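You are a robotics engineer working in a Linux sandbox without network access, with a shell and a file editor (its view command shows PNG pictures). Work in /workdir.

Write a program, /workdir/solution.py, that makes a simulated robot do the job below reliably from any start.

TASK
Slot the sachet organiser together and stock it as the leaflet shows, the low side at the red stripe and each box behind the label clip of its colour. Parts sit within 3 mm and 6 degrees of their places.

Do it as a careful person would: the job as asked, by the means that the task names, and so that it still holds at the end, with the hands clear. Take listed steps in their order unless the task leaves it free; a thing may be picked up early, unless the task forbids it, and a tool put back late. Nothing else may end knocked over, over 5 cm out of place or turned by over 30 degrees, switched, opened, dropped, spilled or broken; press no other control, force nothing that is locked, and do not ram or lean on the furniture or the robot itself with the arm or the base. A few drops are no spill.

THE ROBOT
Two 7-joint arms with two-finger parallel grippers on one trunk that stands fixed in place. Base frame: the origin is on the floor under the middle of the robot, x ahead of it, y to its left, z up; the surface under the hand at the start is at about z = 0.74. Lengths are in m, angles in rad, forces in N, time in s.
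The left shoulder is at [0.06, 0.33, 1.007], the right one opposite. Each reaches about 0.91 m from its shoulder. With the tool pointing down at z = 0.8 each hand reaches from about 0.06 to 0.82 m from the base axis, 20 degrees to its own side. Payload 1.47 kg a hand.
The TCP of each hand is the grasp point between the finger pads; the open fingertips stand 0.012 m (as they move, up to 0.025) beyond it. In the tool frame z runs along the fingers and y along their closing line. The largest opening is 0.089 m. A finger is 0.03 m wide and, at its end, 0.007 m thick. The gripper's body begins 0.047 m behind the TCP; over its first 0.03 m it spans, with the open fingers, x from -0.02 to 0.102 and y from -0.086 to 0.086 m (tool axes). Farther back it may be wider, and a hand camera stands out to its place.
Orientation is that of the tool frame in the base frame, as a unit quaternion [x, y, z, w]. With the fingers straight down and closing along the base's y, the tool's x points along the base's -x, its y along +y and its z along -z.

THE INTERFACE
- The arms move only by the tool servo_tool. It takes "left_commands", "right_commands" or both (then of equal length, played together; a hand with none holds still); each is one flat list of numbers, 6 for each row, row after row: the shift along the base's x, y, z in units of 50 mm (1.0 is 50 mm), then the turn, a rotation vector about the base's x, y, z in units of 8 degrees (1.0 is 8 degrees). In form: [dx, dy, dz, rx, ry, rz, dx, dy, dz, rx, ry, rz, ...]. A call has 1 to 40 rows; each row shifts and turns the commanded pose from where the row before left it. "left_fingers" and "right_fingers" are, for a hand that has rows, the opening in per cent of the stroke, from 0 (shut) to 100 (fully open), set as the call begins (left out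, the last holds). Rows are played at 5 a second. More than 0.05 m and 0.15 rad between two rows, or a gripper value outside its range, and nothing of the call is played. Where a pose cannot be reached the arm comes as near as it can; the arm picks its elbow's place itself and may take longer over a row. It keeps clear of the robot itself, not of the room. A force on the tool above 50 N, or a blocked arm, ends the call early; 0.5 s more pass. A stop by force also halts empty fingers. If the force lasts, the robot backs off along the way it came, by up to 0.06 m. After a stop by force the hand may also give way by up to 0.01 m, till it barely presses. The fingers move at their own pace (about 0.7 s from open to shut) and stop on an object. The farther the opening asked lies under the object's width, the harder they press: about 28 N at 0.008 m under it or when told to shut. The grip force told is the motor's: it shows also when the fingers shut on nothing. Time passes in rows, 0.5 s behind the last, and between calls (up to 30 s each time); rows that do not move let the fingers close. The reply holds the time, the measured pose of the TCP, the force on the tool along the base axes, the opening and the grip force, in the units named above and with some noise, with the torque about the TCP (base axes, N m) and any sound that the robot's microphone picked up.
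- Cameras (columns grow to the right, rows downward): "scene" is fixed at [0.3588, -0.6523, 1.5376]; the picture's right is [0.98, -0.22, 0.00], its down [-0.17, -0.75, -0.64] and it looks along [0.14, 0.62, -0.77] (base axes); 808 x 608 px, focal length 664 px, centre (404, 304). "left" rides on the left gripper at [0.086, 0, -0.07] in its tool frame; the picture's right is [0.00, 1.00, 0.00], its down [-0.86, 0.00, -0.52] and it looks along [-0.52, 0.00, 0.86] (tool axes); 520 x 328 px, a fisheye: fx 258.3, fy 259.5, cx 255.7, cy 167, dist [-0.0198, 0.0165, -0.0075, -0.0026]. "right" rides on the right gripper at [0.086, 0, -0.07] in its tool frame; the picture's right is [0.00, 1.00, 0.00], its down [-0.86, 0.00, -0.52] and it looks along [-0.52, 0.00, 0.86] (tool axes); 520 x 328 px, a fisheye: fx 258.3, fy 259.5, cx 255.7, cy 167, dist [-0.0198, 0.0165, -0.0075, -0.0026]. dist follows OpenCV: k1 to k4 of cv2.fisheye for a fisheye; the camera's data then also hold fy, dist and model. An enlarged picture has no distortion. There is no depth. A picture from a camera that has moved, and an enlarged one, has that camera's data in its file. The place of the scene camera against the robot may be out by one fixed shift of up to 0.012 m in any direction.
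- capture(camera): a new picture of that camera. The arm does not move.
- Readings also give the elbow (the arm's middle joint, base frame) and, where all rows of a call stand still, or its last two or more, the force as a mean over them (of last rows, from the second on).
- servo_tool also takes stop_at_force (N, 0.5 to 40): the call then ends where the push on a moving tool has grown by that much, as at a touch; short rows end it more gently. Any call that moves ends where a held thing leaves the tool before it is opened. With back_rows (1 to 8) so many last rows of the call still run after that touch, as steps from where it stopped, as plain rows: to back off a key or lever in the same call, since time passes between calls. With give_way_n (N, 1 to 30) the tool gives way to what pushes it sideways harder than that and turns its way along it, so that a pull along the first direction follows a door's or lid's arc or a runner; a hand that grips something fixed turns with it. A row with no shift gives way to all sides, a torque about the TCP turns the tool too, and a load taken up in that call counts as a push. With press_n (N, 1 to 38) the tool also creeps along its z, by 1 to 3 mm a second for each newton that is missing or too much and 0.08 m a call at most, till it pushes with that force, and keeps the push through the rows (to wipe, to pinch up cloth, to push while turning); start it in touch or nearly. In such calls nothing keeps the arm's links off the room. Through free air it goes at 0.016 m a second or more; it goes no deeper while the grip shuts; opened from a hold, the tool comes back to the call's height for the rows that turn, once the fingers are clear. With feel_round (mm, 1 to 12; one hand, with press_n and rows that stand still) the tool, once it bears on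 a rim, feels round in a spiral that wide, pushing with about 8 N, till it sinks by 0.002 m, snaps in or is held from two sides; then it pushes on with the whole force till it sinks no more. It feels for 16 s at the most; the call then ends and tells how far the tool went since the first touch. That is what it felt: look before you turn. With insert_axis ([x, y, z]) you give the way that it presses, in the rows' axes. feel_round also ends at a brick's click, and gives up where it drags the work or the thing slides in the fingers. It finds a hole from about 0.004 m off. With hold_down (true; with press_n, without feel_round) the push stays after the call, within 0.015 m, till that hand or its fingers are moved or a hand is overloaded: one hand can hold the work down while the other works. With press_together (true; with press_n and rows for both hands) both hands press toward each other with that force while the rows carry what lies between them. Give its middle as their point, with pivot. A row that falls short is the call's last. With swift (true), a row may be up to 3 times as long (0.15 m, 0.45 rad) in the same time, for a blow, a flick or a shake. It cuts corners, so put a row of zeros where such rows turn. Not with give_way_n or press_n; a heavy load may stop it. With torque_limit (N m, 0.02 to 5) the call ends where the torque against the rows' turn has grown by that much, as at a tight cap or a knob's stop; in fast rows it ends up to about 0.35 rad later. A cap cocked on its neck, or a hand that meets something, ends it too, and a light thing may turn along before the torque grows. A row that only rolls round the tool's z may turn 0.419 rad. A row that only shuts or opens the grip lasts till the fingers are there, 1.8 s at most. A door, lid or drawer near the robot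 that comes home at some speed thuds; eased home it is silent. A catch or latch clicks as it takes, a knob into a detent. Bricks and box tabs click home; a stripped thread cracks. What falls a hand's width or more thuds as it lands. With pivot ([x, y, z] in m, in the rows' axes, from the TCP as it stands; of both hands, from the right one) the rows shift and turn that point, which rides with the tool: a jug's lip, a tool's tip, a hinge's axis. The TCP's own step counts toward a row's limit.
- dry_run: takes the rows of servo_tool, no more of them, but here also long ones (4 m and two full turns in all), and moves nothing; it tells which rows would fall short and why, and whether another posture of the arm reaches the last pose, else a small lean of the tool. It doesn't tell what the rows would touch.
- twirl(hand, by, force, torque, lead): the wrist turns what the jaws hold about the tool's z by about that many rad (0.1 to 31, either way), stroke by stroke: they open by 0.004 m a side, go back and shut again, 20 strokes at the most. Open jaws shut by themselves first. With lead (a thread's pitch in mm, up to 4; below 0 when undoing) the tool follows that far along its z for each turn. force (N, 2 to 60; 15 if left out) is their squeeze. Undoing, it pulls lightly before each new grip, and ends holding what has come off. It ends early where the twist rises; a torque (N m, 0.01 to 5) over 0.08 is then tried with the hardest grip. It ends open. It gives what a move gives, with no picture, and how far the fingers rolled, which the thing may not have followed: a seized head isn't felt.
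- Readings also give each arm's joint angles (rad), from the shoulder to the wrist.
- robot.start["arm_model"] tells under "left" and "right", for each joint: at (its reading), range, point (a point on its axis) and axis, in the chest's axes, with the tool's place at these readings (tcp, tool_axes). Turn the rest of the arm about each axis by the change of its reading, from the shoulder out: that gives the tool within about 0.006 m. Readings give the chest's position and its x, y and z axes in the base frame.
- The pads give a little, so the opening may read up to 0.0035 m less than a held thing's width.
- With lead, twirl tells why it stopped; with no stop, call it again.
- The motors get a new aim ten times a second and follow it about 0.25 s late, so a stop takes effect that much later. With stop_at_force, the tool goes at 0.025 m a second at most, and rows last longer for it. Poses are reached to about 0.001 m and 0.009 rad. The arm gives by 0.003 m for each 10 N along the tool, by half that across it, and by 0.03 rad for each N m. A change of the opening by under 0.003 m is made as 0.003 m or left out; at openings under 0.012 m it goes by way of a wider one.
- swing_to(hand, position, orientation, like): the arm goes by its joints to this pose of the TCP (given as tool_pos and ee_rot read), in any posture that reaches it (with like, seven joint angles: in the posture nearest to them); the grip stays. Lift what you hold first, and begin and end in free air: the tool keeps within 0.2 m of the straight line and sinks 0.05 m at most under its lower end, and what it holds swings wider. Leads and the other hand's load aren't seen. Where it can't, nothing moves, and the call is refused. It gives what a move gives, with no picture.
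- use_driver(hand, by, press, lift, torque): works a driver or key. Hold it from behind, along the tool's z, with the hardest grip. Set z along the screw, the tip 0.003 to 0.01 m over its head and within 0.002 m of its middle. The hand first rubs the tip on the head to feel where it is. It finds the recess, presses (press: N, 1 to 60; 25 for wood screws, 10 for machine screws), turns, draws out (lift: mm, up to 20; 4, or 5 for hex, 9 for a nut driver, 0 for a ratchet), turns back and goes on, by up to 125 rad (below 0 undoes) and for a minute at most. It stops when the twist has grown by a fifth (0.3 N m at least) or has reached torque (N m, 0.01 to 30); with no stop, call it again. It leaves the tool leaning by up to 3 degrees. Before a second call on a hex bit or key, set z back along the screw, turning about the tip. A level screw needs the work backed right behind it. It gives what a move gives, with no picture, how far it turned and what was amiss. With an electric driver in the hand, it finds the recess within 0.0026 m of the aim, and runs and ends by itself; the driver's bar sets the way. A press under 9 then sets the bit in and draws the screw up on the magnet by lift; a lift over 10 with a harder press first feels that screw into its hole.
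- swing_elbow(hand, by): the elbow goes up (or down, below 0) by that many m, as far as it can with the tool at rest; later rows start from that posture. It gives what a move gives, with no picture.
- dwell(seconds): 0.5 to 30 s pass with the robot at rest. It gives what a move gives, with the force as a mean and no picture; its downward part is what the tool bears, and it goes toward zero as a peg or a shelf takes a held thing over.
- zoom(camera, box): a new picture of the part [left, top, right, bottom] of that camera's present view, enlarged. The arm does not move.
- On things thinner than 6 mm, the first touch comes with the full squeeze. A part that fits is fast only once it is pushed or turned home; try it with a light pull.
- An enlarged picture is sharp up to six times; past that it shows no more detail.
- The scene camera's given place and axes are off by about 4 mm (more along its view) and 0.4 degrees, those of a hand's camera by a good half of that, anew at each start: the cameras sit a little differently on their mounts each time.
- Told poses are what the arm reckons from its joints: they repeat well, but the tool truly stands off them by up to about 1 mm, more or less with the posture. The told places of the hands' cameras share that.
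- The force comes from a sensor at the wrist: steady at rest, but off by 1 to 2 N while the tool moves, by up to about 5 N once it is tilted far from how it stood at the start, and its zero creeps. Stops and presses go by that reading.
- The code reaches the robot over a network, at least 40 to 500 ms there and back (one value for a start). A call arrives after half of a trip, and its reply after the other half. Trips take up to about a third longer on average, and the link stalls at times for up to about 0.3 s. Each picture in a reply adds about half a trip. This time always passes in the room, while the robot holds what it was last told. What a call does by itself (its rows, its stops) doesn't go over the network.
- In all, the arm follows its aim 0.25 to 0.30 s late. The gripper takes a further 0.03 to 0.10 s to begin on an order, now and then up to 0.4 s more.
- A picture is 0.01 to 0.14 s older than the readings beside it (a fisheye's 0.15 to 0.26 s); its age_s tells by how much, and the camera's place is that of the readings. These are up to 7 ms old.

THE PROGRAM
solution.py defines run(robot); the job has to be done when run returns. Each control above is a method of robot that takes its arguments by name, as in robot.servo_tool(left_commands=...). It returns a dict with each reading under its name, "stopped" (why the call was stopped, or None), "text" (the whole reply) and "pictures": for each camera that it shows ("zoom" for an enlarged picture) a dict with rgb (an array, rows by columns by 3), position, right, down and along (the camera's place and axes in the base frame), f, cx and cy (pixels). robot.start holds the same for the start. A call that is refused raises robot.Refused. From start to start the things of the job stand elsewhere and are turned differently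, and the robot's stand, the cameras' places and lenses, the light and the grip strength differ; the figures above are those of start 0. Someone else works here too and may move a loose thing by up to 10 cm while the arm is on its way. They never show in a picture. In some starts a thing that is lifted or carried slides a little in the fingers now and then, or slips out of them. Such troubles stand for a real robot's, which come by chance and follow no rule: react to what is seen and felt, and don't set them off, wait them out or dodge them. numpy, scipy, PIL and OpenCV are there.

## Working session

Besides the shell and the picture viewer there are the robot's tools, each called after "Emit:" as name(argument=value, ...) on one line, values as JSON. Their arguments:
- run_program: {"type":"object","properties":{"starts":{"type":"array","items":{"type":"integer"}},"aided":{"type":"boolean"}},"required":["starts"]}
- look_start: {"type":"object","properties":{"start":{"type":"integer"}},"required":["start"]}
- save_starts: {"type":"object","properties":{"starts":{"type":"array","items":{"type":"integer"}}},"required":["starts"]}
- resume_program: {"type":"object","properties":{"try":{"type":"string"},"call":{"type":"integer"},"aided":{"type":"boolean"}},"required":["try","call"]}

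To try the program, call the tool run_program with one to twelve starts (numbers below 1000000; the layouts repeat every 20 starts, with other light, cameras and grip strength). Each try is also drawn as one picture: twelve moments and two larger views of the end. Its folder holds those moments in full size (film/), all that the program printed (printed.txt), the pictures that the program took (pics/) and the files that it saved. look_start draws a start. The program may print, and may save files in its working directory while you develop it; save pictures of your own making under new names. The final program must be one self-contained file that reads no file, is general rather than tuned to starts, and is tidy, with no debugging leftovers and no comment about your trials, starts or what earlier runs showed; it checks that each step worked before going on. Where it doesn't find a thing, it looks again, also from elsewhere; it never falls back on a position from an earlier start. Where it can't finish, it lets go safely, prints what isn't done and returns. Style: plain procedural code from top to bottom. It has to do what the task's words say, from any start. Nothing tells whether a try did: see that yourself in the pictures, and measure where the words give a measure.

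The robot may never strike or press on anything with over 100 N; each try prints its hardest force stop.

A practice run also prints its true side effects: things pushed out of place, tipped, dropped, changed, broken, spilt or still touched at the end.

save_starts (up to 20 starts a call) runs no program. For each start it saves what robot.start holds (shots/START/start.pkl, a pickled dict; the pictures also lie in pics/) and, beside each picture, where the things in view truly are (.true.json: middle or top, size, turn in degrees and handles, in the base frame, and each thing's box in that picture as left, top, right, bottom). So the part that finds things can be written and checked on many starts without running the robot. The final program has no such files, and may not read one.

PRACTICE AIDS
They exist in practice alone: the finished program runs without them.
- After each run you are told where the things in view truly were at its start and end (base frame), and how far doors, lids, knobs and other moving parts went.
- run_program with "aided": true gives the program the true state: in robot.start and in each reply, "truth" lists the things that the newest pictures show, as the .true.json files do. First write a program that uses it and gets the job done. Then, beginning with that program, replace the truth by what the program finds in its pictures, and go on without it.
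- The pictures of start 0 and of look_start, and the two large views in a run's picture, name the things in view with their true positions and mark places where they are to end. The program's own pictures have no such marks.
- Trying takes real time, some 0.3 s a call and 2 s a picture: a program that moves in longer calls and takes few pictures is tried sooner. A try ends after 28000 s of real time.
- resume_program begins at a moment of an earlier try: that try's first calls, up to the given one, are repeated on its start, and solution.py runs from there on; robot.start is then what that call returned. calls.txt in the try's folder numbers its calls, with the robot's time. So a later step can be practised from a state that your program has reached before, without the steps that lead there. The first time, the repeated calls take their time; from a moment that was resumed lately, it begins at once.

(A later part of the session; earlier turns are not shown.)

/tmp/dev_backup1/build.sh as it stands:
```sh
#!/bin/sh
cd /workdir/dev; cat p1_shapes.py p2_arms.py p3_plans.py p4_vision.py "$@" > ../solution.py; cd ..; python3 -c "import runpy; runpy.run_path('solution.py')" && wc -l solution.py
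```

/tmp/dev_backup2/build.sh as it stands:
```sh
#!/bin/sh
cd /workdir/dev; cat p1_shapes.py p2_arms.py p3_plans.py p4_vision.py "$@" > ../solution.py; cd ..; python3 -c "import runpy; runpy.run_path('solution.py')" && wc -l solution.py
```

```bash
cd /workdir; ls; ls dev; wc -l dev/p*.py; cat dev/build.sh; ls runs | tail -20
```

```text
dev
pics
runs
shots
solution.py
start0
basic.py
build.sh
cfg.py
data.py
dbg.py
meas.py
p1_shapes.py
p2_arms.py
p3_plans.py
p4_vision.py
p4b_fallen.py
p5_job.py
sets.py
sum.py
sum2.py
t_box.py
t_cal.py
t_cal2.py
t_cal3.py
t_col.py
t_fall.py
t_fall0.py
t_find.py
t_insp.py
t_lie.py
t_plan.py
t_true.py
tile.py
truth.py
vis.py
x1.py
x2.py
x3.py
x4.py
x5.py
x6.py
  353 dev/p1_shapes.py
  176 dev/p2_arms.py
  257 dev/p3_plans.py
  363 dev/p4_vision.py
  130 dev/p4b_fallen.py
  366 dev/p5_job.py
 1645 total
#!/bin/sh
cd /workdir/dev; cat p1_shapes.py p2_arms.py p3_plans.py p4_vision.py p4b_fallen.py "$@" > ../solution.py; cd ..; python3 -c "import runpy; runpy.run_path('solution.py')" && wc -l solution.py
016_start43
016_start44
016_start45
016_start47
016_start48
016_start50
017_start66
017_start70
017_start72
017_start79
018_start101
018_start102
019_start103
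019_start104
020_start122
020_start125
021_start123
021_start127
021_start132
021_start134
```

```bash
cd /workdir; cat dev/p1*.py
```

```text
"""Slots the sachet organiser together and stocks it, in the order of its leaflet.

Every thing is a small 3D model whose edges are fitted to pictures from the hand cameras.
Poses are 4 x 4 matrices in the robot's base frame. A model's origin is the middle of its
underside, its x runs along it and the fingers normally close along its y.
"""
from functools import cache
from itertools import product
from types import SimpleNamespace

import cv2
import numpy as np
from scipy.spatial import ConvexHull, cKDTree
from scipy.spatial.transform import Rotation

MM = 0.001
DEG = np.pi / 180
HANDS = ("left", "right")
TABLE = 0.74


# ---------------------------------------------------------------- poses

def shift(x=0.0, y=0.0, z=0.0):
    pose = np.eye(4)
    pose[:3, 3] = x, y, z
    return pose


def turn(x=0.0, y=0.0, z=0.0):
    pose = np.eye(4)
    pose[:3, :3] = Rotation.from_rotvec([x, y, z]).as_matrix()
    return pose


def nudges(steps):
    """The poses for rows of a shift (first three numbers) and a turn (last three)."""
    poses = np.tile(np.eye(4), (len(steps), 1, 1))
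    poses[:, :3, 3], poses[:, :3, :3] = steps[:, :3], Rotation.from_rotvec(steps[:, 3:]).as_matrix()
    return poses


def nudge(step):
    return nudges(np.array([step]))[0]


def difference(a, b):
    """The nudge that takes pose a to pose b, in a's own axes."""
    between = inverse(a) @ b
    return np.r_[between[:3, 3], Rotation.from_matrix(between[:3, :3]).as_rotvec()]


def distance(a, b):
    return np.linalg.norm(a[:3, 3] - b[:3, 3])


def near(a, b, reach, degrees):
    step = difference(a, b)
    return np.linalg.norm(step[:3]) < reach and np.linalg.norm(step[3:]) < degrees * DEG


def inverse(pose):
    return np.linalg.inv(pose)


def apply(pose, points):
    return points @ pose[:3, :3].T + pose[:3, 3]


def unit(vectors):
    return vectors / np.maximum(np.linalg.norm(vectors, axis=-1, keepdims=True), 1e-12)


def heading(pose):
    return np.arctan2(pose[1, 0], pose[0, 0])


def wrap(angle):
    return (angle + np.pi) % (2 * np.pi) - np.pi


def pointing_down(yaw, lean=0.0):
    """Fingers down with the camera on the side of yaw; a positive lean raises the camera."""
    return turn(z=yaw) @ turn(x=np.pi) @ turn(y=lean)


# ---------------------------------------------------------------- models (drawn in mm)

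SLOTS_X = (-106.5, -35.5, 35.5, 106.5)
CELLS_X = (-71.0, 0.0, 71.0)
RAILS_Y = (-57.0, 0.0, 57.0)
RAIL_HEIGHTS = (50.0, 68.0, 86.0)
BASE_TOP = 14.0
TAB = 8.0
RECESS = 5.0
CLIP_SLOT, HEADER_SLOT = 13.0, 22.0
BOXES = {"short box": (55, 74.4, 8), "tall box": (81, 112, 5)}


def block(x, y, z):
    return np.array([(i, j, k) for i in x for j in y for k in z], float)


def planes_of(corners):
    """The faces of a convex solid as rows (normal, offset), padded to eight; inside is negative."""
    faces = np.unique(np.round(ConvexHull(corners).equations, 6) + 0.0, axis=0)
    return np.resize(faces, (8, 4))


def model(edges, pieces, hulls):
    """Edges as closely spaced points, fine convex pieces for hiding them, rough hulls for the rest."""
    points, directions = [], []
    for a, b in np.array(edges, float):
        length = np.linalg.norm(b - a)
        count = max(2, int(length / 3))
        if length > 2.5:
            points += [a + (b - a) * t for t in np.linspace(1.2 / length, 1 - 1.2 / length, count)]
            directions += [(b - a) / length] * count
    return SimpleNamespace(
        points=np.array(points) * MM, directions=np.array(directions),
        pieces=np.array([planes_of(piece * MM) for piece in pieces]),
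        hulls=np.array([planes_of(hull * MM) for hull in hulls]),
        corners=np.concatenate(hulls) * MM)


def outline(x, y, z, corner=0.0):
    """The straight sides of a level rectangle with rounded corners."""
    return ([[(x[0] + corner, j, z), (x[1] - corner, j, z)] for j in y]
            + [[(i, y[0] + corner, z), (i, y[1] - corner, z)] for i in x])


def block_edges(corners):
    return [[corners[i], corners[i + step]] for step in (1, 2, 4) for i in range(8) if not i & step]


def prism_edges(ring, half):
    """The edges of a ring of (x, z) points drawn out along y."""
    edges = [[(x, -half, z), (x, half, z)] for x, z in ring]
    for (x0, z0), (x1, z1) in zip(ring, ring[1:] + ring[:1]):
        edges += [[(x0, y, z0), (x1, y, z1)] for y in (-half, half)]
    return np.array(edges)


def plate_model(under, over, hull):
    """A 5 mm plate between two profiles of (x, z) points, both drawn from left to right."""
    ring = under + over[::-1]
    cuts = sorted({x for x, _ in ring})
    pieces = []
    for left, right in zip(cuts, cuts[1:]):
        pieces.append(np.array([
            (x, y, np.interp(x, *np.transpose(profile)))
            for x in (left + 0.01, right - 0.01) for y in (-2.5, 2.5) for profile in (under, over)]))
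    return model(prism_edges(ring, 2.5), pieces, [np.array([(x, y, z) for x, z in hull for y in (-2.5, 2.5)], float)])


def notch(x, width, floor, rim):
    """Profile points of a notch with a 2 mm lead-in; rim gives the edge's height at an x."""
    a, b = x - width / 2, x + width / 2
    lead = 2 * np.sign(floor - rim(x))
    return [(a - 2, rim(a - 2)), (a, rim(a) + lead), (a, floor),
            (b, floor), (b, rim(b) + lead), (b + 2, rim(b + 2))]


def wall_top(x):
    return TAB + 68 + x * 18 / 57


def wall_model():
    under = [(-70, TAB), (-40, TAB), (-40, 1.5), (-38.5, 0), (38.5, 0), (40, 1.5), (40, TAB), (70, TAB)]
    over = [(-70, wall_top(-70) - 2), (-68, wall_top(-68))]
    for x, height in zip(RAILS_Y, RAIL_HEIGHTS):
        over += notch(x, 6, TAB + height / 2 - 0.5, wall_top)
    over += [(68, wall_top(68)), (70, wall_top(70) - 2)]
    return plate_model(under, over, [(-70, 0), (70, 0), (70, wall_top(68)), (-70, wall_top(-70))])


def rail_model(height, recesses, width):
    under, over = [(-120, 2), (-118, 0)], [(-120, height - 2), (-118, height)]
    for x in SLOTS_X:
        under += notch(x, 6, height / 2 + 0.5, lambda _: 0)
    for x in recesses:
        over += notch(x, width, height - RECESS, lambda _: height)
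    under += [(118, 0), (120, 2)]
    over += [(118, height), (120, height - 2)]
    return plate_model(under, over, [(-120, 0), (120, 0), (120, height), (-120, height)])


def blocks_model(*blocks):
    return model([edge for corners in blocks for edge in block_edges(corners)], blocks, blocks)


def slotted_clip_model():
    ring = [(-6, 0), (-3, 0), (-3, CLIP_SLOT), (3, CLIP_SLOT), (3, 0), (6, 0), (6, 22), (-6, 22)]
    pieces = [block((-17, 17), y, z) for y, z in (((-6, -3), (0, 22)), ((3, 6), (0, 22)), ((-6, 6), (CLIP_SLOT, 22)))]
    return model(prism_edges(ring, 17)[..., [1, 0, 2]], pieces, [block((-17, 17), (-6, 6), (0, 22))])


def box_model(body, height, rows):
    """A carton with rows of sachets standing out of it, each with a white seam on top."""
    solids = [block((-28, 28), (-20, 20), (0, body)), block((-25.5, 25.5), (-17, 17), (body, height))]
    tops = [[(-25.5, y, height), (25.5, y, height)] for y in np.linspace(-16.5, 16.5, rows)]
    return model(block_edges(solids[0]) + outline((-25.5, 25.5), (-17, 17), height)[2:] + tops, solids, solids)


def board_model(length, width, height, slots, marks=()):
    """A board whose slots, given as (x, y, half length, half width), have a 1.5 mm lead-in."""
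    x, y = (-length / 2, length / 2), (-width / 2, width / 2)
    edges = outline(x, y, height, 6) + list(marks)
    for (i, j, a, b), lead in product(slots, (0, 1.5)):
        edges += outline((i - a - lead, i + a + lead), (j - b - lead, j + b + lead), height - 1.5 + lead)
    return model(edges, [block(x, y, (0, height - 1.5))], [block(x, y, (0, height))])


def fingertip(opening):
    """How far the fingertips stand beyond the TCP; they move out as the fingers close."""
    return np.sqrt((55 * MM) ** 2 - (opening / 2 - 9 * MM) ** 2) - 30 * MM


@cache
def gripper_model(opening):
    """The gripper in its tool frame, for an opening in whole mm."""
    pad, tip = opening / 2, fingertip(opening * MM) / MM
    finger = [block((-16, 16), (pad, pad + 7), (tip - 42, tip)),
              block((-9, 9), (pad, pad + 13.5), (tip - 46, tip - 8)),
              block((-19, 19), (0, pad + 34), (-75, tip - 44))]
    rest = [block((-38, 38), (-52, 52), (-150, -60)), block((38, 104), (-19, 19), (-110, -56)),
            block((-50, 50), (-50, 50), (-260, -150))]
    return blocks_model(*finger, *[corners * (1, -1, 1) for corners in finger], *rest)


def pads_model(opening):
    """The two edges of each open finger pad that stand out against the table, in the tool frame."""
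    pad, tip = opening / 2 / MM, fingertip(opening) / MM
    edges = [[(-12, y, tip - 1.4), (10, y, tip - 1.4)] for y in (-pad, pad)]
    edges += [[(-14.65, y, tip - 5), (-14.65, y, tip - 32)] for y in (-pad, pad)]
    palm = [block((-19, 19), (-pad, pad), (-75, -60))]
    return model(edges, palm, palm)


MODELS = {
    "base": board_model(250, 160, BASE_TOP, [(x, 0, 2.9, 40.4) for x in SLOTS_X],
                        outline((-100, 100), (-78, -72), BASE_TOP)[1:]),
    "wall rack": board_model(110, 160, 16, [(0, y, 40.6, 3.1) for y in (-60, -20, 20, 60)]),
    "rail rack": board_model(256, 156, 16, [(0, y, 120.6, 3.1) for y in (-60, -20, 20)]),
    "wall": wall_model(),
    "low rail": rail_model(RAIL_HEIGHTS[0], CELLS_X, 35.4),
    "medium rail": rail_model(RAIL_HEIGHTS[1], CELLS_X, 35.4),
    "tall rail": rail_model(RAIL_HEIGHTS[2], (0,), 61.4),
    "header": blocks_model(block((-30, 30), (-6, 6), (0, 30)), block((-70, 70), (-2.5, 2.5), (30, 77))),
    "clip": blocks_model(block((-17, 17), (-6, 6), (0, 22))),
    **{kind: box_model(*sizes) for kind, sizes in BOXES.items()},
}

PLATES = ("wall", "low rail", "medium rail", "tall rail", "header")

# What the two racks hold, and where.
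RACKS = {
    "wall rack": [(f"wall {i + 1}", "wall", shift(0, y * MM, 8 * MM)) for i, y in enumerate((60, 20, -20, -60))],
    "rail rack": [("low rail", "low rail", shift(0, -60 * MM, 4 * MM)),
                  ("medium rail", "medium rail", shift(0, -20 * MM, 4 * MM)),
                  ("tall rail", "tall rail", shift(0, 20 * MM, 4 * MM)),
                  ("header", "header", shift(0, 60 * MM, 16 * MM))],
}

# The leaflet's plan, left to right as seen from the red stripe.
FRONT_ROW = ("green", "red", "pink")
BACK_ROW = ("brown", "blue", "yellow")


def leaflet():
    """The leaflet's steps, each with the seats on the base that it fills."""
    def seat(x, y, z):
        return shift(x * MM, y * MM, (BASE_TOP + z) * MM)

    rows = list(zip((FRONT_ROW, BACK_ROW), RAILS_Y, RAIL_HEIGHTS))
    return [
        {f"slot {i + 1}": seat(x, 0, -TAB) @ turn(z=np.pi / 2) for i, x in enumerate(SLOTS_X)},
        *[{f"{size} rail": seat(0, y, 0)} for size, y in zip(("tall", "medium", "low"), RAILS_Y[::-1])],
        {f"{colour} clip": seat(x, y, height - RECESS - CLIP_SLOT)
         for colours, y, height in rows for colour, x in zip(colours, CELLS_X)},
        {"header": seat(0, RAILS_Y[2], RAIL_HEIGHTS[2] - RECESS - HEADER_SLOT)},
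        *[{f"{colour} box": seat(x, y + RAILS_Y[2] / 2, 0) for colour, x in zip(colours, CELLS_X)}
          for colours, y, _ in rows[::-1]],
    ]


STEPS = leaflet()
SEATS = {name: seat for step in STEPS for name, seat in step.items()}


def new_thing(name, kind, pose, carrier=None):
    return SimpleNamespace(name=name, kind=kind, model=MODELS[kind], pose=pose, carrier=carrier,
                           tries=0, misses=[], checked=False)


def placed(thing, pose):
    return SimpleNamespace(**{**vars(thing), "pose": pose})


def load_of(job, name):
    return [thing for thing in job.things.values() if thing.carrier == name]


def seated(job, name):
    """The part that is in the seat of this name, if any."""
    goal = job.things["base"].pose @ SEATS[name]
    return next((part for part in load_of(job, "base") if distance(part.pose, goal) < 0.1 * MM), None)


def open_seats(job, names):
    return [name for name in names if not seated(job, name)]


def strays_of(job):
    """The parts that are on the base, but not in a seat."""
    names = [part.name for name in SEATS if (part := seated(job, name))]
    return [part for part in load_of(job, "base") if part.name not in names]


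def goals_for(job, name):
    """The poses in which a part fills a seat: a wall has just one, the others may be either way round."""
    goal = job.things["base"].pose @ SEATS[name]
    return [goal, goal @ turn(z=np.pi)] if name in job.things else [goal]


def all_but(job, things):
    return [other for other in job.things.values() if all(other.name != thing.name for thing in things)]


def corners_of(thing):
    return apply(thing.pose, thing.model.corners)


def middle_of(kind):
    corners = MODELS[kind].corners
    return (corners.min(0) + corners.max(0)) / 2


def middle_pose(thing):
    return thing.pose @ shift(*middle_of(thing.kind))


def over_base(job, part):
    x, y = (inverse(job.things["base"].pose) @ middle_pose(part))[:2, 3]
    return abs(x) < 125 * MM and abs(y) < 80 * MM


def rests(kind):
    """The poses in which a kind of part can rest on a level top, with its middle over the origin."""
    tips = [turn(), turn(x=np.pi / 2), turn(x=-np.pi / 2)]
    tips += [] if kind in PLATES else [turn(y=np.pi / 2), turn(y=-np.pi / 2), turn(x=np.pi)]
    centred = [tip @ shift(*-middle_of(kind)) for tip in tips]
    return [shift(z=-apply(pose, MODELS[kind].corners)[:, 2].min()) @ pose for pose in centred]
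```

```bash
cd /workdir; cat dev/p2*.py dev/p3*.py
```

```text
# ---------------------------------------------------------------- the arms

SHOULDERS = {"left": np.array([0.06, 0.33, 1.007]), "right": np.array([0.06, -0.33, 1.007])}
SIDES = {"left": 1, "right": -1}
OTHER = {"left": "right", "right": "left"}
UPPER_ARM, UPPER_ARM_KINK = np.hypot(0.293, 0.0525), np.arctan2(0.0525, 0.293)
FOREARM, FOREARM_KINK = np.hypot(0.3425, 0.0775), np.arctan2(0.0775, 0.3425)
WRIST_OFFSET, WRIST_TO_TCP = 0.076, 0.2468
LONGEST_SPAN = 0.644
STROKE = 0.089


def dot(a, b):
    return np.sum(a * b, -1)


def angle_about(axis, a, b):
    return np.arctan2(dot(np.cross(a, b), axis), dot(a, b))


def posture(hand, tools):
    """Joint angles with the elbow on top, and the span from shoulder to wrist, for tool poses."""
    side, along = tools[..., :3, 0], tools[..., :3, 2]
    wrist = tools[..., :3, 3] - WRIST_TO_TCP * along - SHOULDERS[hand]
    forearm = unit(wrist * (1, 1, 0))
    for _ in range(6):
        offset = unit(forearm - along * dot(forearm, along)[..., None])
        x, y, z = np.moveaxis(wrist - WRIST_OFFSET * offset, -1, 0)
        azimuth, span = np.arctan2(y, x), np.sqrt(x * x + y * y + z * z)
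        bend = np.arccos(np.clip((span ** 2 - UPPER_ARM ** 2 - FOREARM ** 2) / (2 * UPPER_ARM * FOREARM), -1, 1))
        lift = (np.arctan2(np.hypot(x, y), z) - UPPER_ARM_KINK
                - np.arctan2(FOREARM * np.sin(bend), UPPER_ARM + FOREARM * np.cos(bend)))
        elbow = bend + UPPER_ARM_KINK + FOREARM_KINK
        level = np.sin(lift + elbow)
        forearm = np.stack([level * np.cos(azimuth), level * np.sin(azimuth), np.cos(lift + elbow)], -1)
    across = np.stack([-np.sin(azimuth), np.cos(azimuth), 0 * azimuth], -1)
    mirror = -SIDES[hand]
    return np.stack([mirror * azimuth, lift, 0 * lift, elbow,
                     mirror * angle_about(forearm, across, np.cross(forearm, along)),
                     np.arccos(np.clip(dot(forearm, along), -1, 1)),
                     mirror * angle_about(along, offset, side)], -1), span


def strain(hand, tools):
    """How near tool poses come to the arm's limits: 0 is easy, over 1 is out of reach."""
    angles, span = posture(hand, tools)
    joints = np.abs(np.moveaxis(angles, -1, 0))
    limits = [(span, 0.58, LONGEST_SPAN), (span, 0.26, 0.17), (joints[0], 1.3, 2.0), (joints[4], 1.2, 2.6),
              (joints[5], 0.7, 0.3), (joints[5], 2.3, 2.8), (joints[6], 2.3, 2.9)]
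    return np.max([np.maximum((value - easy) / (limit - easy), 0) for value, easy, limit in limits], 0)


def eased(hand, tool, about=None):
    """The pose, tipped outward about the TCP or another place by as few degrees as bring it within reach."""
    pivot = shift(*(tool if about is None else about)[:3, 3])
    axis = np.cross(unit((tool[:3, 3] - SHOULDERS[hand]) * (1, 1, 0)), (0, 0, 1))
    tools = pivot @ nudges(np.outer(np.linspace(0, 40 * DEG, 21), np.r_[0, 0, 0, axis])) @ inverse(pivot) @ tool
    return tools[np.argmin(np.maximum(posture(hand, tools)[1], 0.63))]


def tool_pose(job, hand):
    pose = shift(*job.reply[f"{hand}_tool_pos"])
    pose[:3, :3] = Rotation.from_quat(job.reply[f"{hand}_ee_rot"]).as_matrix()
    return pose


def opening_of(job, hand):
    return job.reply[f"{hand}_width"]


def follow(job, hand, path, opening=None, force=None):
    """Goes along the poses in straight rows, or until it feels the force; tells whether it got there."""
    rows = []
    for start, goal in zip([job.aims[hand], *path], path):
        way = goal[:3, 3] - start[:3, 3]
        twist = Rotation.from_matrix(goal[:3, :3] @ start[:3, :3].T).as_rotvec()
        count = int(max(np.linalg.norm(way) / 0.04, np.linalg.norm(twist) / 0.14)) + 1
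        rows += [np.r_[way / 0.05, twist / (8 * DEG)] / count] * count
    options = {} if force is None else {"stop_at_force": force}
    if opening is not None:
        options[f"{hand}_fingers"] = float(np.clip(100 * opening / STROKE, 0, 100))
    for first in range(0, len(rows), 40):
        job.reply = job.robot.servo_tool(**{f"{hand}_commands": np.ravel(rows[first:first + 40]).tolist()}, **options)
        if job.reply["stopped"]:
            break
    arrived = not job.reply["stopped"] and distance(tool_pose(job, hand), path[-1]) < 10 * MM
    job.aims[hand] = path[-1] if arrived else tool_pose(job, hand)
    return arrived


def move(job, hand, goal, opening=None, force=None):
    return follow(job, hand, [goal], opening, force)


def set_fingers(job, hand, opening):
    move(job, hand, job.aims[hand], opening)


def press(job, hand, depth=0.0, **options):
    """Lets the tool creep down, with time enough for the depth, until it bears on something."""
    rows = int(np.clip(8 + depth / (2.5 * MM), 8, 40))
    job.reply = job.robot.servo_tool(**{f"{hand}_commands": [0] * 6 * rows}, insert_axis=[0, 0, -1], **options)
    job.aims[hand] = tool_pose(job, hand)


def swing(job, hand, goal):
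    """Goes to the goal by the joints, which also puts the elbow back on top."""
    angles = np.clip(posture(hand, goal)[0], -3.05, 3.05)
    try:
        job.reply = job.robot.swing_to(hand=hand, position=goal[:3, 3].tolist(), like=angles.tolist(),
                                       orientation=Rotation.from_matrix(goal[:3, :3]).as_quat().tolist())
    except job.robot.Refused:
        return follow(job, hand, glide(hand, job.aims[hand], goal))
    job.aims[hand] = tool_pose(job, hand) if job.reply["stopped"] else goal
    return not job.reply["stopped"]


def glide(hand, start, goal):
    """A straight path between two poses that turns the way round that the wrist allows."""
    spin = wrap(heading(goal @ inverse(start)))
    paths = []
    for angle in (spin, spin - 2 * np.pi * np.sign(spin)):
        rest = difference(start, turn(z=-angle) @ goal)[3:]
        count = int(max(distance(start, goal) / 0.035, (abs(angle) + np.linalg.norm(rest)) / 0.12)) + 1
        path = np.array([turn(z=t * angle) @ start @ turn(*t * rest) for t in np.arange(1, count + 1) / count])
        path[:, :3, 3] = np.linspace(start[:3, 3], goal[:3, 3], count + 1)[1:]
        paths.append([eased(hand, pose) for pose in path[:-1]] + [goal])
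    return min(paths, key=lambda path: np.abs(np.diff(posture(hand, np.array([start, *path]))[0][:, 6])).sum())


def skyline(job):
    """The height of the tallest thing that stands on the table."""
    return max(corners_of(thing)[:, 2].max() for thing in job.things.values() if thing.carrier not in HANDS)


def at_height(pose, z):
    return shift(z=max(z - pose[2, 3], 0)) @ pose


def rise(job, hand):
    """Takes an empty hand straight up out from between things, and on to a height for travel."""
    start, clear = job.aims[hand], skyline(job) + 0.06
    if start[2, 3] < clear - 5 * MM:
        follow(job, hand, [at_height(start, min(start[2, 3] + 0.04, clear)), eased(hand, at_height(start, clear))])


def park(job, hand):
    rest = shift(0.25, 0.62 * SIDES[hand], 1.08) @ pointing_down(SIDES[hand])
    if distance(job.aims[hand], rest) > 0.02:
        rise(job, hand)
        swing(job, hand, rest)


def go_to(job, hand, goal):
    """Brings an empty hand over everything to the goal or above it, with the other arm out of the way."""
    park(job, OTHER[hand])
    job.hand = hand
    rise(job, hand)
    swing(job, hand, eased(hand, at_height(goal, skyline(job) + 0.06)))


def carry(job, hand, part, grip, goal):
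    """Lifts the held part just over everything and brings the tool to the goal or above it."""
    hanging = np.vstack([apply(inverse(grip), part.model.corners), gripper_model(round(STROKE / MM)).corners])
    start, floor = job.aims[hand], skyline(job) + 0.015

    def lifted(pose):
        for _ in range(3):
            pose = eased(hand, shift(z=max(floor - apply(pose, hanging)[:, 2].min(), 0)) @ pose)
        return pose

    top = lifted(start)
    straight = shift(z=min(top[2, 3] - start[2, 3], 0.03)) @ start
    return follow(job, hand, [straight, top, *map(lifted, glide(hand, top, lifted(goal)))])


# ---------------------------------------------------------------- choosing grips

# Grips from above: the top's height, the widths at turns of the jaws, places along the part
# and depths of the fingertips under the top, the best first.
TOP_GRIPS = {
    "wall": (wall_top(0), {0: 5}, (0, -25, 25, -40, 40), (34, 26, 18)),
    "low rail": (RAIL_HEIGHTS[0], {0: 5}, (0, -12, 12, -65, 65), (28, 20)),
    "medium rail": (RAIL_HEIGHTS[1], {0: 5}, (0, -12, 12, -65, 65), (28, 20)),
    "tall rail": (RAIL_HEIGHTS[2], {0: 5}, (0, -12, 12, -65, 65), (32, 24)),
    "header": (75, {0: 5}, (0, -20, 20, -50, 50), (32, 22)),
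    "clip": (22, {0: 12, 90: 34}, (0, -8, 8), (18, 14, 10)),
    "short box": (75, {0: 40, 90: 56}, (0, -8, 8), (24, 18, 12, 8)),
    "tall box": (112, {0: 40, 90: 56}, (0, -8, 8), (28, 22, 16, 12, 8)),
}

# For a fallen plate: places along it for a grip on its edges, and places (x, z) for a grip on its faces.
RAIL_RIM = [(-100, 25), (-70, 18), (0, 18), (70, 18), (100, 25)]
FALLEN_GRIPS = {
    "wall": ((0, -14, -28, -42), [(-52, 35), (-20, 18), (20, 18), (52, 28), (52, 70)]),
    "low rail": (range(-90, 91, 18), RAIL_RIM),
    "medium rail": (range(-90, 91, 18), RAIL_RIM),
    "tall rail": ((-12, 0, 12), RAIL_RIM + [(-100, 65), (100, 65)]),
    "header": ((-52, -15, 0, 15, 52), [(-52, 52), (52, 52)]),
}

# How far over its seat a part first meets the organiser.
ENTRY = {"wall": 8 * MM, "low rail": 50 * MM, "medium rail": 68 * MM, "tall rail": 86 * MM, "header": 30 * MM,
         "clip": 18 * MM, "short box": 72 * MM, "tall box": 90 * MM}
PLAY, LEAST_PLAY = 8 * MM, 2 * MM


def top_grips(kind):
    top, widths, places, depths = TOP_GRIPS[kind]
    for (yaw, width), x, depth, lean in product(widths.items(), places, depths, range(-40, 41, 10)):
        z = (wall_top(x) if kind == "wall" else top) - depth
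        tip = turn(z=yaw * DEG) @ shift(x * MM, 0, z * MM) @ pointing_down(0, lean * DEG)
        yield tip, width, abs(x) / 15 + 2 * (depths[0] / depth - 1)


def fallen_grips(kind):
    """Grips on the edges of a plate that lies flat, and from all sides on the faces of one that leans."""
    (across, rim), points = FALLEN_GRIPS[kind], MODELS[kind].points / MM
    for x, side in product(across, (-1, 1)):
        z = points[np.abs(points[:, 0] - x) < 15, 2]
        tip = shift(x * MM, -1.8 * side * MM, (z.min() + z.max()) / 2 * MM) @ turn(x=side * np.pi / 2)
        yield tip, np.ptp(z), 4 + abs(x) / 30 + max(np.ptp(z) - 73, 0) / 4
    for (x, z), lean in product(rim, range(0, 360, 30)):
        yield shift(x * MM, 0, z * MM) @ pointing_down(0, lean * DEG), 5, 6 + abs(x) / 20


def corner_grips(kind):
    """Grips from all round a block; with the slanting ones it can be tipped from one face to the next."""
    (height, widths), slants = TOP_GRIPS[kind][:2], np.array([0, 30, 45, 60, 90]) * DEG
    for (yaw, width), side, end, slant in product(widths.items(), (-1, 1), (-1, 1), slants):
        sides = np.array([widths[90 - yaw], height])
        x, z = np.maximum(16 * np.array([np.cos(slant), np.sin(slant)]) + 1, sides - 24) - sides / 2
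        lean = -side * (slant if end > 0 else np.pi - slant)
        place = shift(side * x * MM, 0, (height / 2 + end * z) * MM)
        yield turn(z=yaw * DEG) @ place @ pointing_down(0, lean), width, 5


@cache
def grips_for(kind):
    """Ways to hold a kind of part: the tool's pose in the part's frame, the width and a cost."""
    grips = []
    for tip, width, cost in [*top_grips(kind), *(fallen_grips if kind in PLATES else corner_grips)(kind)]:
        lowest_corner = tip[2, 3] - 16 * MM * abs(tip[2, 0])
        if kind in BOXES and tip[2, 2] < 0 and lowest_corner > (BOXES[kind][0] + 2) * MM:
            width -= 5  # The fingers meet only the sachets.
        for flip in (0, np.pi):
            pose = tip @ turn(z=flip) @ shift(z=-fingertip(width * MM))
            grip = SimpleNamespace(pose=pose, width=width * MM, opening=min(width * MM + 2 * PLAY, STROKE), cost=cost)
            if gap(points_of(pose, grip.opening), MODELS[kind].pieces) > MM:
                grips.append(grip)
    return grips


def points_of(tool, opening):
    return apply(tool, gripper_model(round(opening / MM)).points)


def gaps(points, solids):
    """About how near each point comes to any of some convex solids."""
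    return np.min([np.ones(len(points))] + [(faces[:, :3] @ points.T + faces[:, 3:]).max(0) for faces in solids], 0)


def gap(points, solids):
    return gaps(points, solids).min(initial=1)


def crowding(room):
    return np.inf if room < 0.5 * MM else 4 * max(1 - room / (7 * MM), 0) ** 2


def efforts(hand, tools):
    """The cost of holding the tool in each of the poses, endless where it can't or its camera hangs too low."""
    load, lean = strain(hand, tools), np.arccos(np.clip(-tools[..., 2, 2], -1, 1))
    return np.where((load < 1) & (tools[..., 2, 0] > -0.6), 2 * load ** 2 + (lean / (35 * DEG)) ** 2, np.inf)


def obstacles(job, part, pose):
    """The other things round a pose, as solids that reach down to the table."""
    solids = [planes @ inverse(thing.pose) for thing in all_but(job, [part]) for planes in thing.model.hulls
              if distance(thing.pose, pose) < 0.35]
    return [planes[planes[:, 2] > -0.5] for planes in solids]


def room_for(tool, opening, solids):
    points = points_of(tool, opening)
    return min(points[:, 2].min() + MM - TABLE, gap(points[points[:, 2] < TABLE + 0.16], solids))


def grip_poses(kind):
    return np.array([grip.pose for grip in grips_for(kind)])


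def costs_at(job, part, pose, lift=0.03, taking=True):
    """For each hand and grip, the cost of taking the part from a pose or of lowering it there by the lift."""
    grips, solids, tools = grips_for(part.kind), obstacles(job, part, pose), pose @ grip_poses(part.kind)
    costs = np.array([np.maximum(efforts(hand, tools), efforts(hand, shift(z=lift) @ tools)) for hand in HANDS])
    costs[:, (np.abs(tools[:, 2, 1]) > (0.95 if taking else 0.1)) | (tools[:, 2, 2] > -0.2)] = np.inf
    for i in np.flatnonzero(costs.min(0) < np.inf):
        crowded = crowding(room_for(tools[i], grips[i].opening, solids)) if taking else np.inf
        if crowded > 4:
            crowded = 6 * taking + crowding(room_for(tools[i], grips[i].width + 2 * LEAST_PLAY, solids))
        costs[:, i] += grips[i].cost / 2 + crowded
    for miss in part.misses:
        alike = np.sum(tools[:, :3, :3] * miss[:3, :3], (1, 2)) - 2
        costs += 5 * np.maximum(alike, 0) * (distance(miss, pose) < 0.15)
    return costs


def cheapest(costs):
    return np.unravel_index(np.argmin(costs), np.shape(costs))


def new_plan(part, cost, hand, grip, goal, way):
    return SimpleNamespace(part=part, cost=cost, hand=HANDS[hand], grip=grips_for(part.kind)[grip], goal=goal,
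                           way=way, choice=(hand, grip))


def directly(job, part, takes, goals, puts):
    """One hand takes the part to one of the goals."""
    costs = takes + puts + np.array([[0.2 * (hand != job.hand)] for hand in HANDS])
    goal, hand, grip = cheapest(costs)
    return new_plan(part, costs.min(), hand, grip, goals[goal], "directly")


def free_places(job, part):
    """The three roomiest places on the table among the things, each at eight headings."""
    middles = np.array([thing.pose[:2, 3] for thing in job.things.values() if thing.carrier not in HANDS])
    points = GRID[::4, ::4].reshape(-1, 2)
    points = points[np.all((points > middles.min(0)) & (points < np.minimum(middles.max(0), (0.62, 1))), 1)]
    points = points[np.abs(points[:, 1]) < 0.45]
    others = np.concatenate([apply(thing.pose, thing.model.points) for thing in all_but(job, [part])])
    room = np.minimum(cKDTree(others[:, :2]).query(points)[0], 0.09) - 0.05 * np.abs(points[:, 1])
    for _ in range(3):
        best = points[room.argmax()]
        room[np.linalg.norm(points - best, axis=1) < 0.15] = -1
        yield from (shift(*best, TABLE) @ turn(z=yaw * DEG) for yaw in range(0, 360, 45))


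def table_costs(job, part, pose):
    """The costs of the grips on a part that rests on the table, with the room that it has there itself."""
    room = gap(apply(pose, part.model.points), obstacles(job, part, pose))
    return costs_at(job, part, pose) + crowding(room - 5 * MM)


def by_table(job, part, takes, puts):
    """A hand sets the part down where it can be taken better, and no less upright than it was."""
    poses, tippings, plans = grip_poses(part.kind), [], []
    for rest in rests(part.kind):
        slopes = (rest @ poses)[:, 2]
        handy = (slopes[:, 0] > -0.6) & (np.abs(slopes[:, 1]) < 0.1) & (slopes[:, 2] < -0.2)
        tippings.append(np.where(handy, 1 - rest[2, 2], 2))
    for place, rest in product(free_places(job, part), rests(part.kind)):
        if rest[2, 2] > part.pose[2, 2] - 0.7:
            there = table_costs(job, part, place @ rest)
            onward = there + (puts if rest[2, 2] > 0.9 else 30 + 30 * np.min(tippings, 0))
            cost = (takes + there).min() + min(onward.min(), 150)
            plans.append(new_plan(part, cost, *cheapest(takes + there), place @ rest, "by table"))
    return min(plans, key=lambda plan: plan.cost)


def by_hand(job, part, takes, goals, puts):
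    """One hand takes the part and passes it to the other one, which takes it to one of the goals."""
    tips = [turn()] + [turn(*angle * DEG * axis) for angle in (-90, -45, 45, 90) for axis in np.eye(3)[:2]]
    meetings = np.array([shift(x, 0, skyline(job) + 0.16) @ turn(z=yaw * DEG) @ tip @ shift(*-middle_of(part.kind))
                         for x, yaw, tip in product((0.36, 0.46), range(0, 360, 30), tips)])
    tools = meetings[:, None] @ grip_poses(part.kind)
    wrists = tools[..., 1, 3] - 0.2 * tools[..., 1, 2]
    there = [efforts(hand, tools) + np.where(wrists * SIDES[hand] > 0.02, 0, np.inf) for hand in HANDS]
    options = []
    for giver, a in np.argwhere(takes < np.inf):
        costs = takes[giver, a] + there[giver][:, [a]] + there[1 - giver] + puts[:, 1 - giver].min(0)
        options += [(cost, giver, a, b, costs[:, b].argmin()) for b, cost in enumerate(costs.min(0)) if cost < np.inf]
    for cost, giver, a, b, meeting in sorted(options):
        if side_by_side(part.kind, a, b):
            plan = new_plan(part, cost, giver, a, meetings[meeting], "by hand")
            plan.then = new_plan(part, cost, 1 - giver, b, goals[puts[:, 1 - giver, b].argmin()], "directly")
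            return plan
    return new_plan(part, np.inf, 0, 0, None, "by hand")


@cache
def side_by_side(kind, a, b):
    """Whether two hands have room for each other with these two grips on a part."""
    first, second = (grips_for(kind)[i] for i in (a, b))
    if distance(first.pose @ shift(z=-0.2), second.pose @ shift(z=-0.2)) < 0.2:
        return False
    solids = gripper_model(round(first.opening / MM)).hulls @ inverse(first.pose)
    return gap(points_of(second.pose, second.opening), solids) > 0.015


def choose(job, part, board, goals):
    """The best plan for bringing the part to one of the goals on a board; its cost is endless if there is none."""
    takes = costs_at(job, part, part.pose)
    puts = np.array([costs_at(job, part, goal, ENTRY[part.kind] + 5 * MM, False) for goal in goals])
    plan = directly(job, part, takes, goals, puts)
    if plan.cost > 12 and takes.min() < np.inf and puts.min() < np.inf:
        relay = by_hand(job, part, takes, goals, puts) if part.kind in PLATES else by_table(job, part, takes, puts)
        relay.cost += 8
        plan = min(plan, relay, key=lambda option: option.cost)
    plan.board = job.things[board]
    return plan


def plan_for(job, name):
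    """The best plan for filling a seat; of the walls, any will do, but one that is out of its rack goes first."""
    walls = [wall for wall in strays_of(job) + load_of(job, None) if wall.kind == "wall"] or load_of(job, "wall rack")
    parts = [job.things[name]] if name in job.things else walls
    return min((choose(job, part, "base", goals_for(job, name)) for part in parts), key=lambda plan: plan.cost)


def plan_away(job, part):
    """The best plan for getting a part out of the way: a plate into its rack, anything else onto the table."""
    for rack, places in RACKS.items():
        for home in [job.things[rack].pose @ place for name, _, place in places if name == part.name]:
            return choose(job, part, rack, [home, home @ turn(z=np.pi)])
    return by_table(job, part, costs_at(job, part, part.pose), 0)


def next_plans(job, step):
    """Plans for the next move, the most wanted first: to fill the hardest seat, or else to make room for that."""
    plans = sorted((plan_for(job, name) for name in open_seats(job, step)), key=lambda plan: -plan.cost)
    strays = strays_of(job)
    yield from (plan for plan in plans if not strays or any(plan.part is stray for stray in strays))
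    stuck = (strays or [plans[0].part])[0]
    blockers = [part for part in load_of(job, None) if part.kind not in BOARDS and part is not stuck
                and distance(part.pose, stuck.pose) < 0.15]
    last = max((i for i, names in enumerate(STEPS) if len(open_seats(job, names)) < len(names)), default=-1)
    if last > (-1 if strays else STEPS.index(step)):
        blockers = [part for name in STEPS[last] if (part := seated(job, name))]
    for part in strays + sorted(blockers, key=lambda part: distance(part.pose, stuck.pose)):
        yield plan_away(job, part)
```

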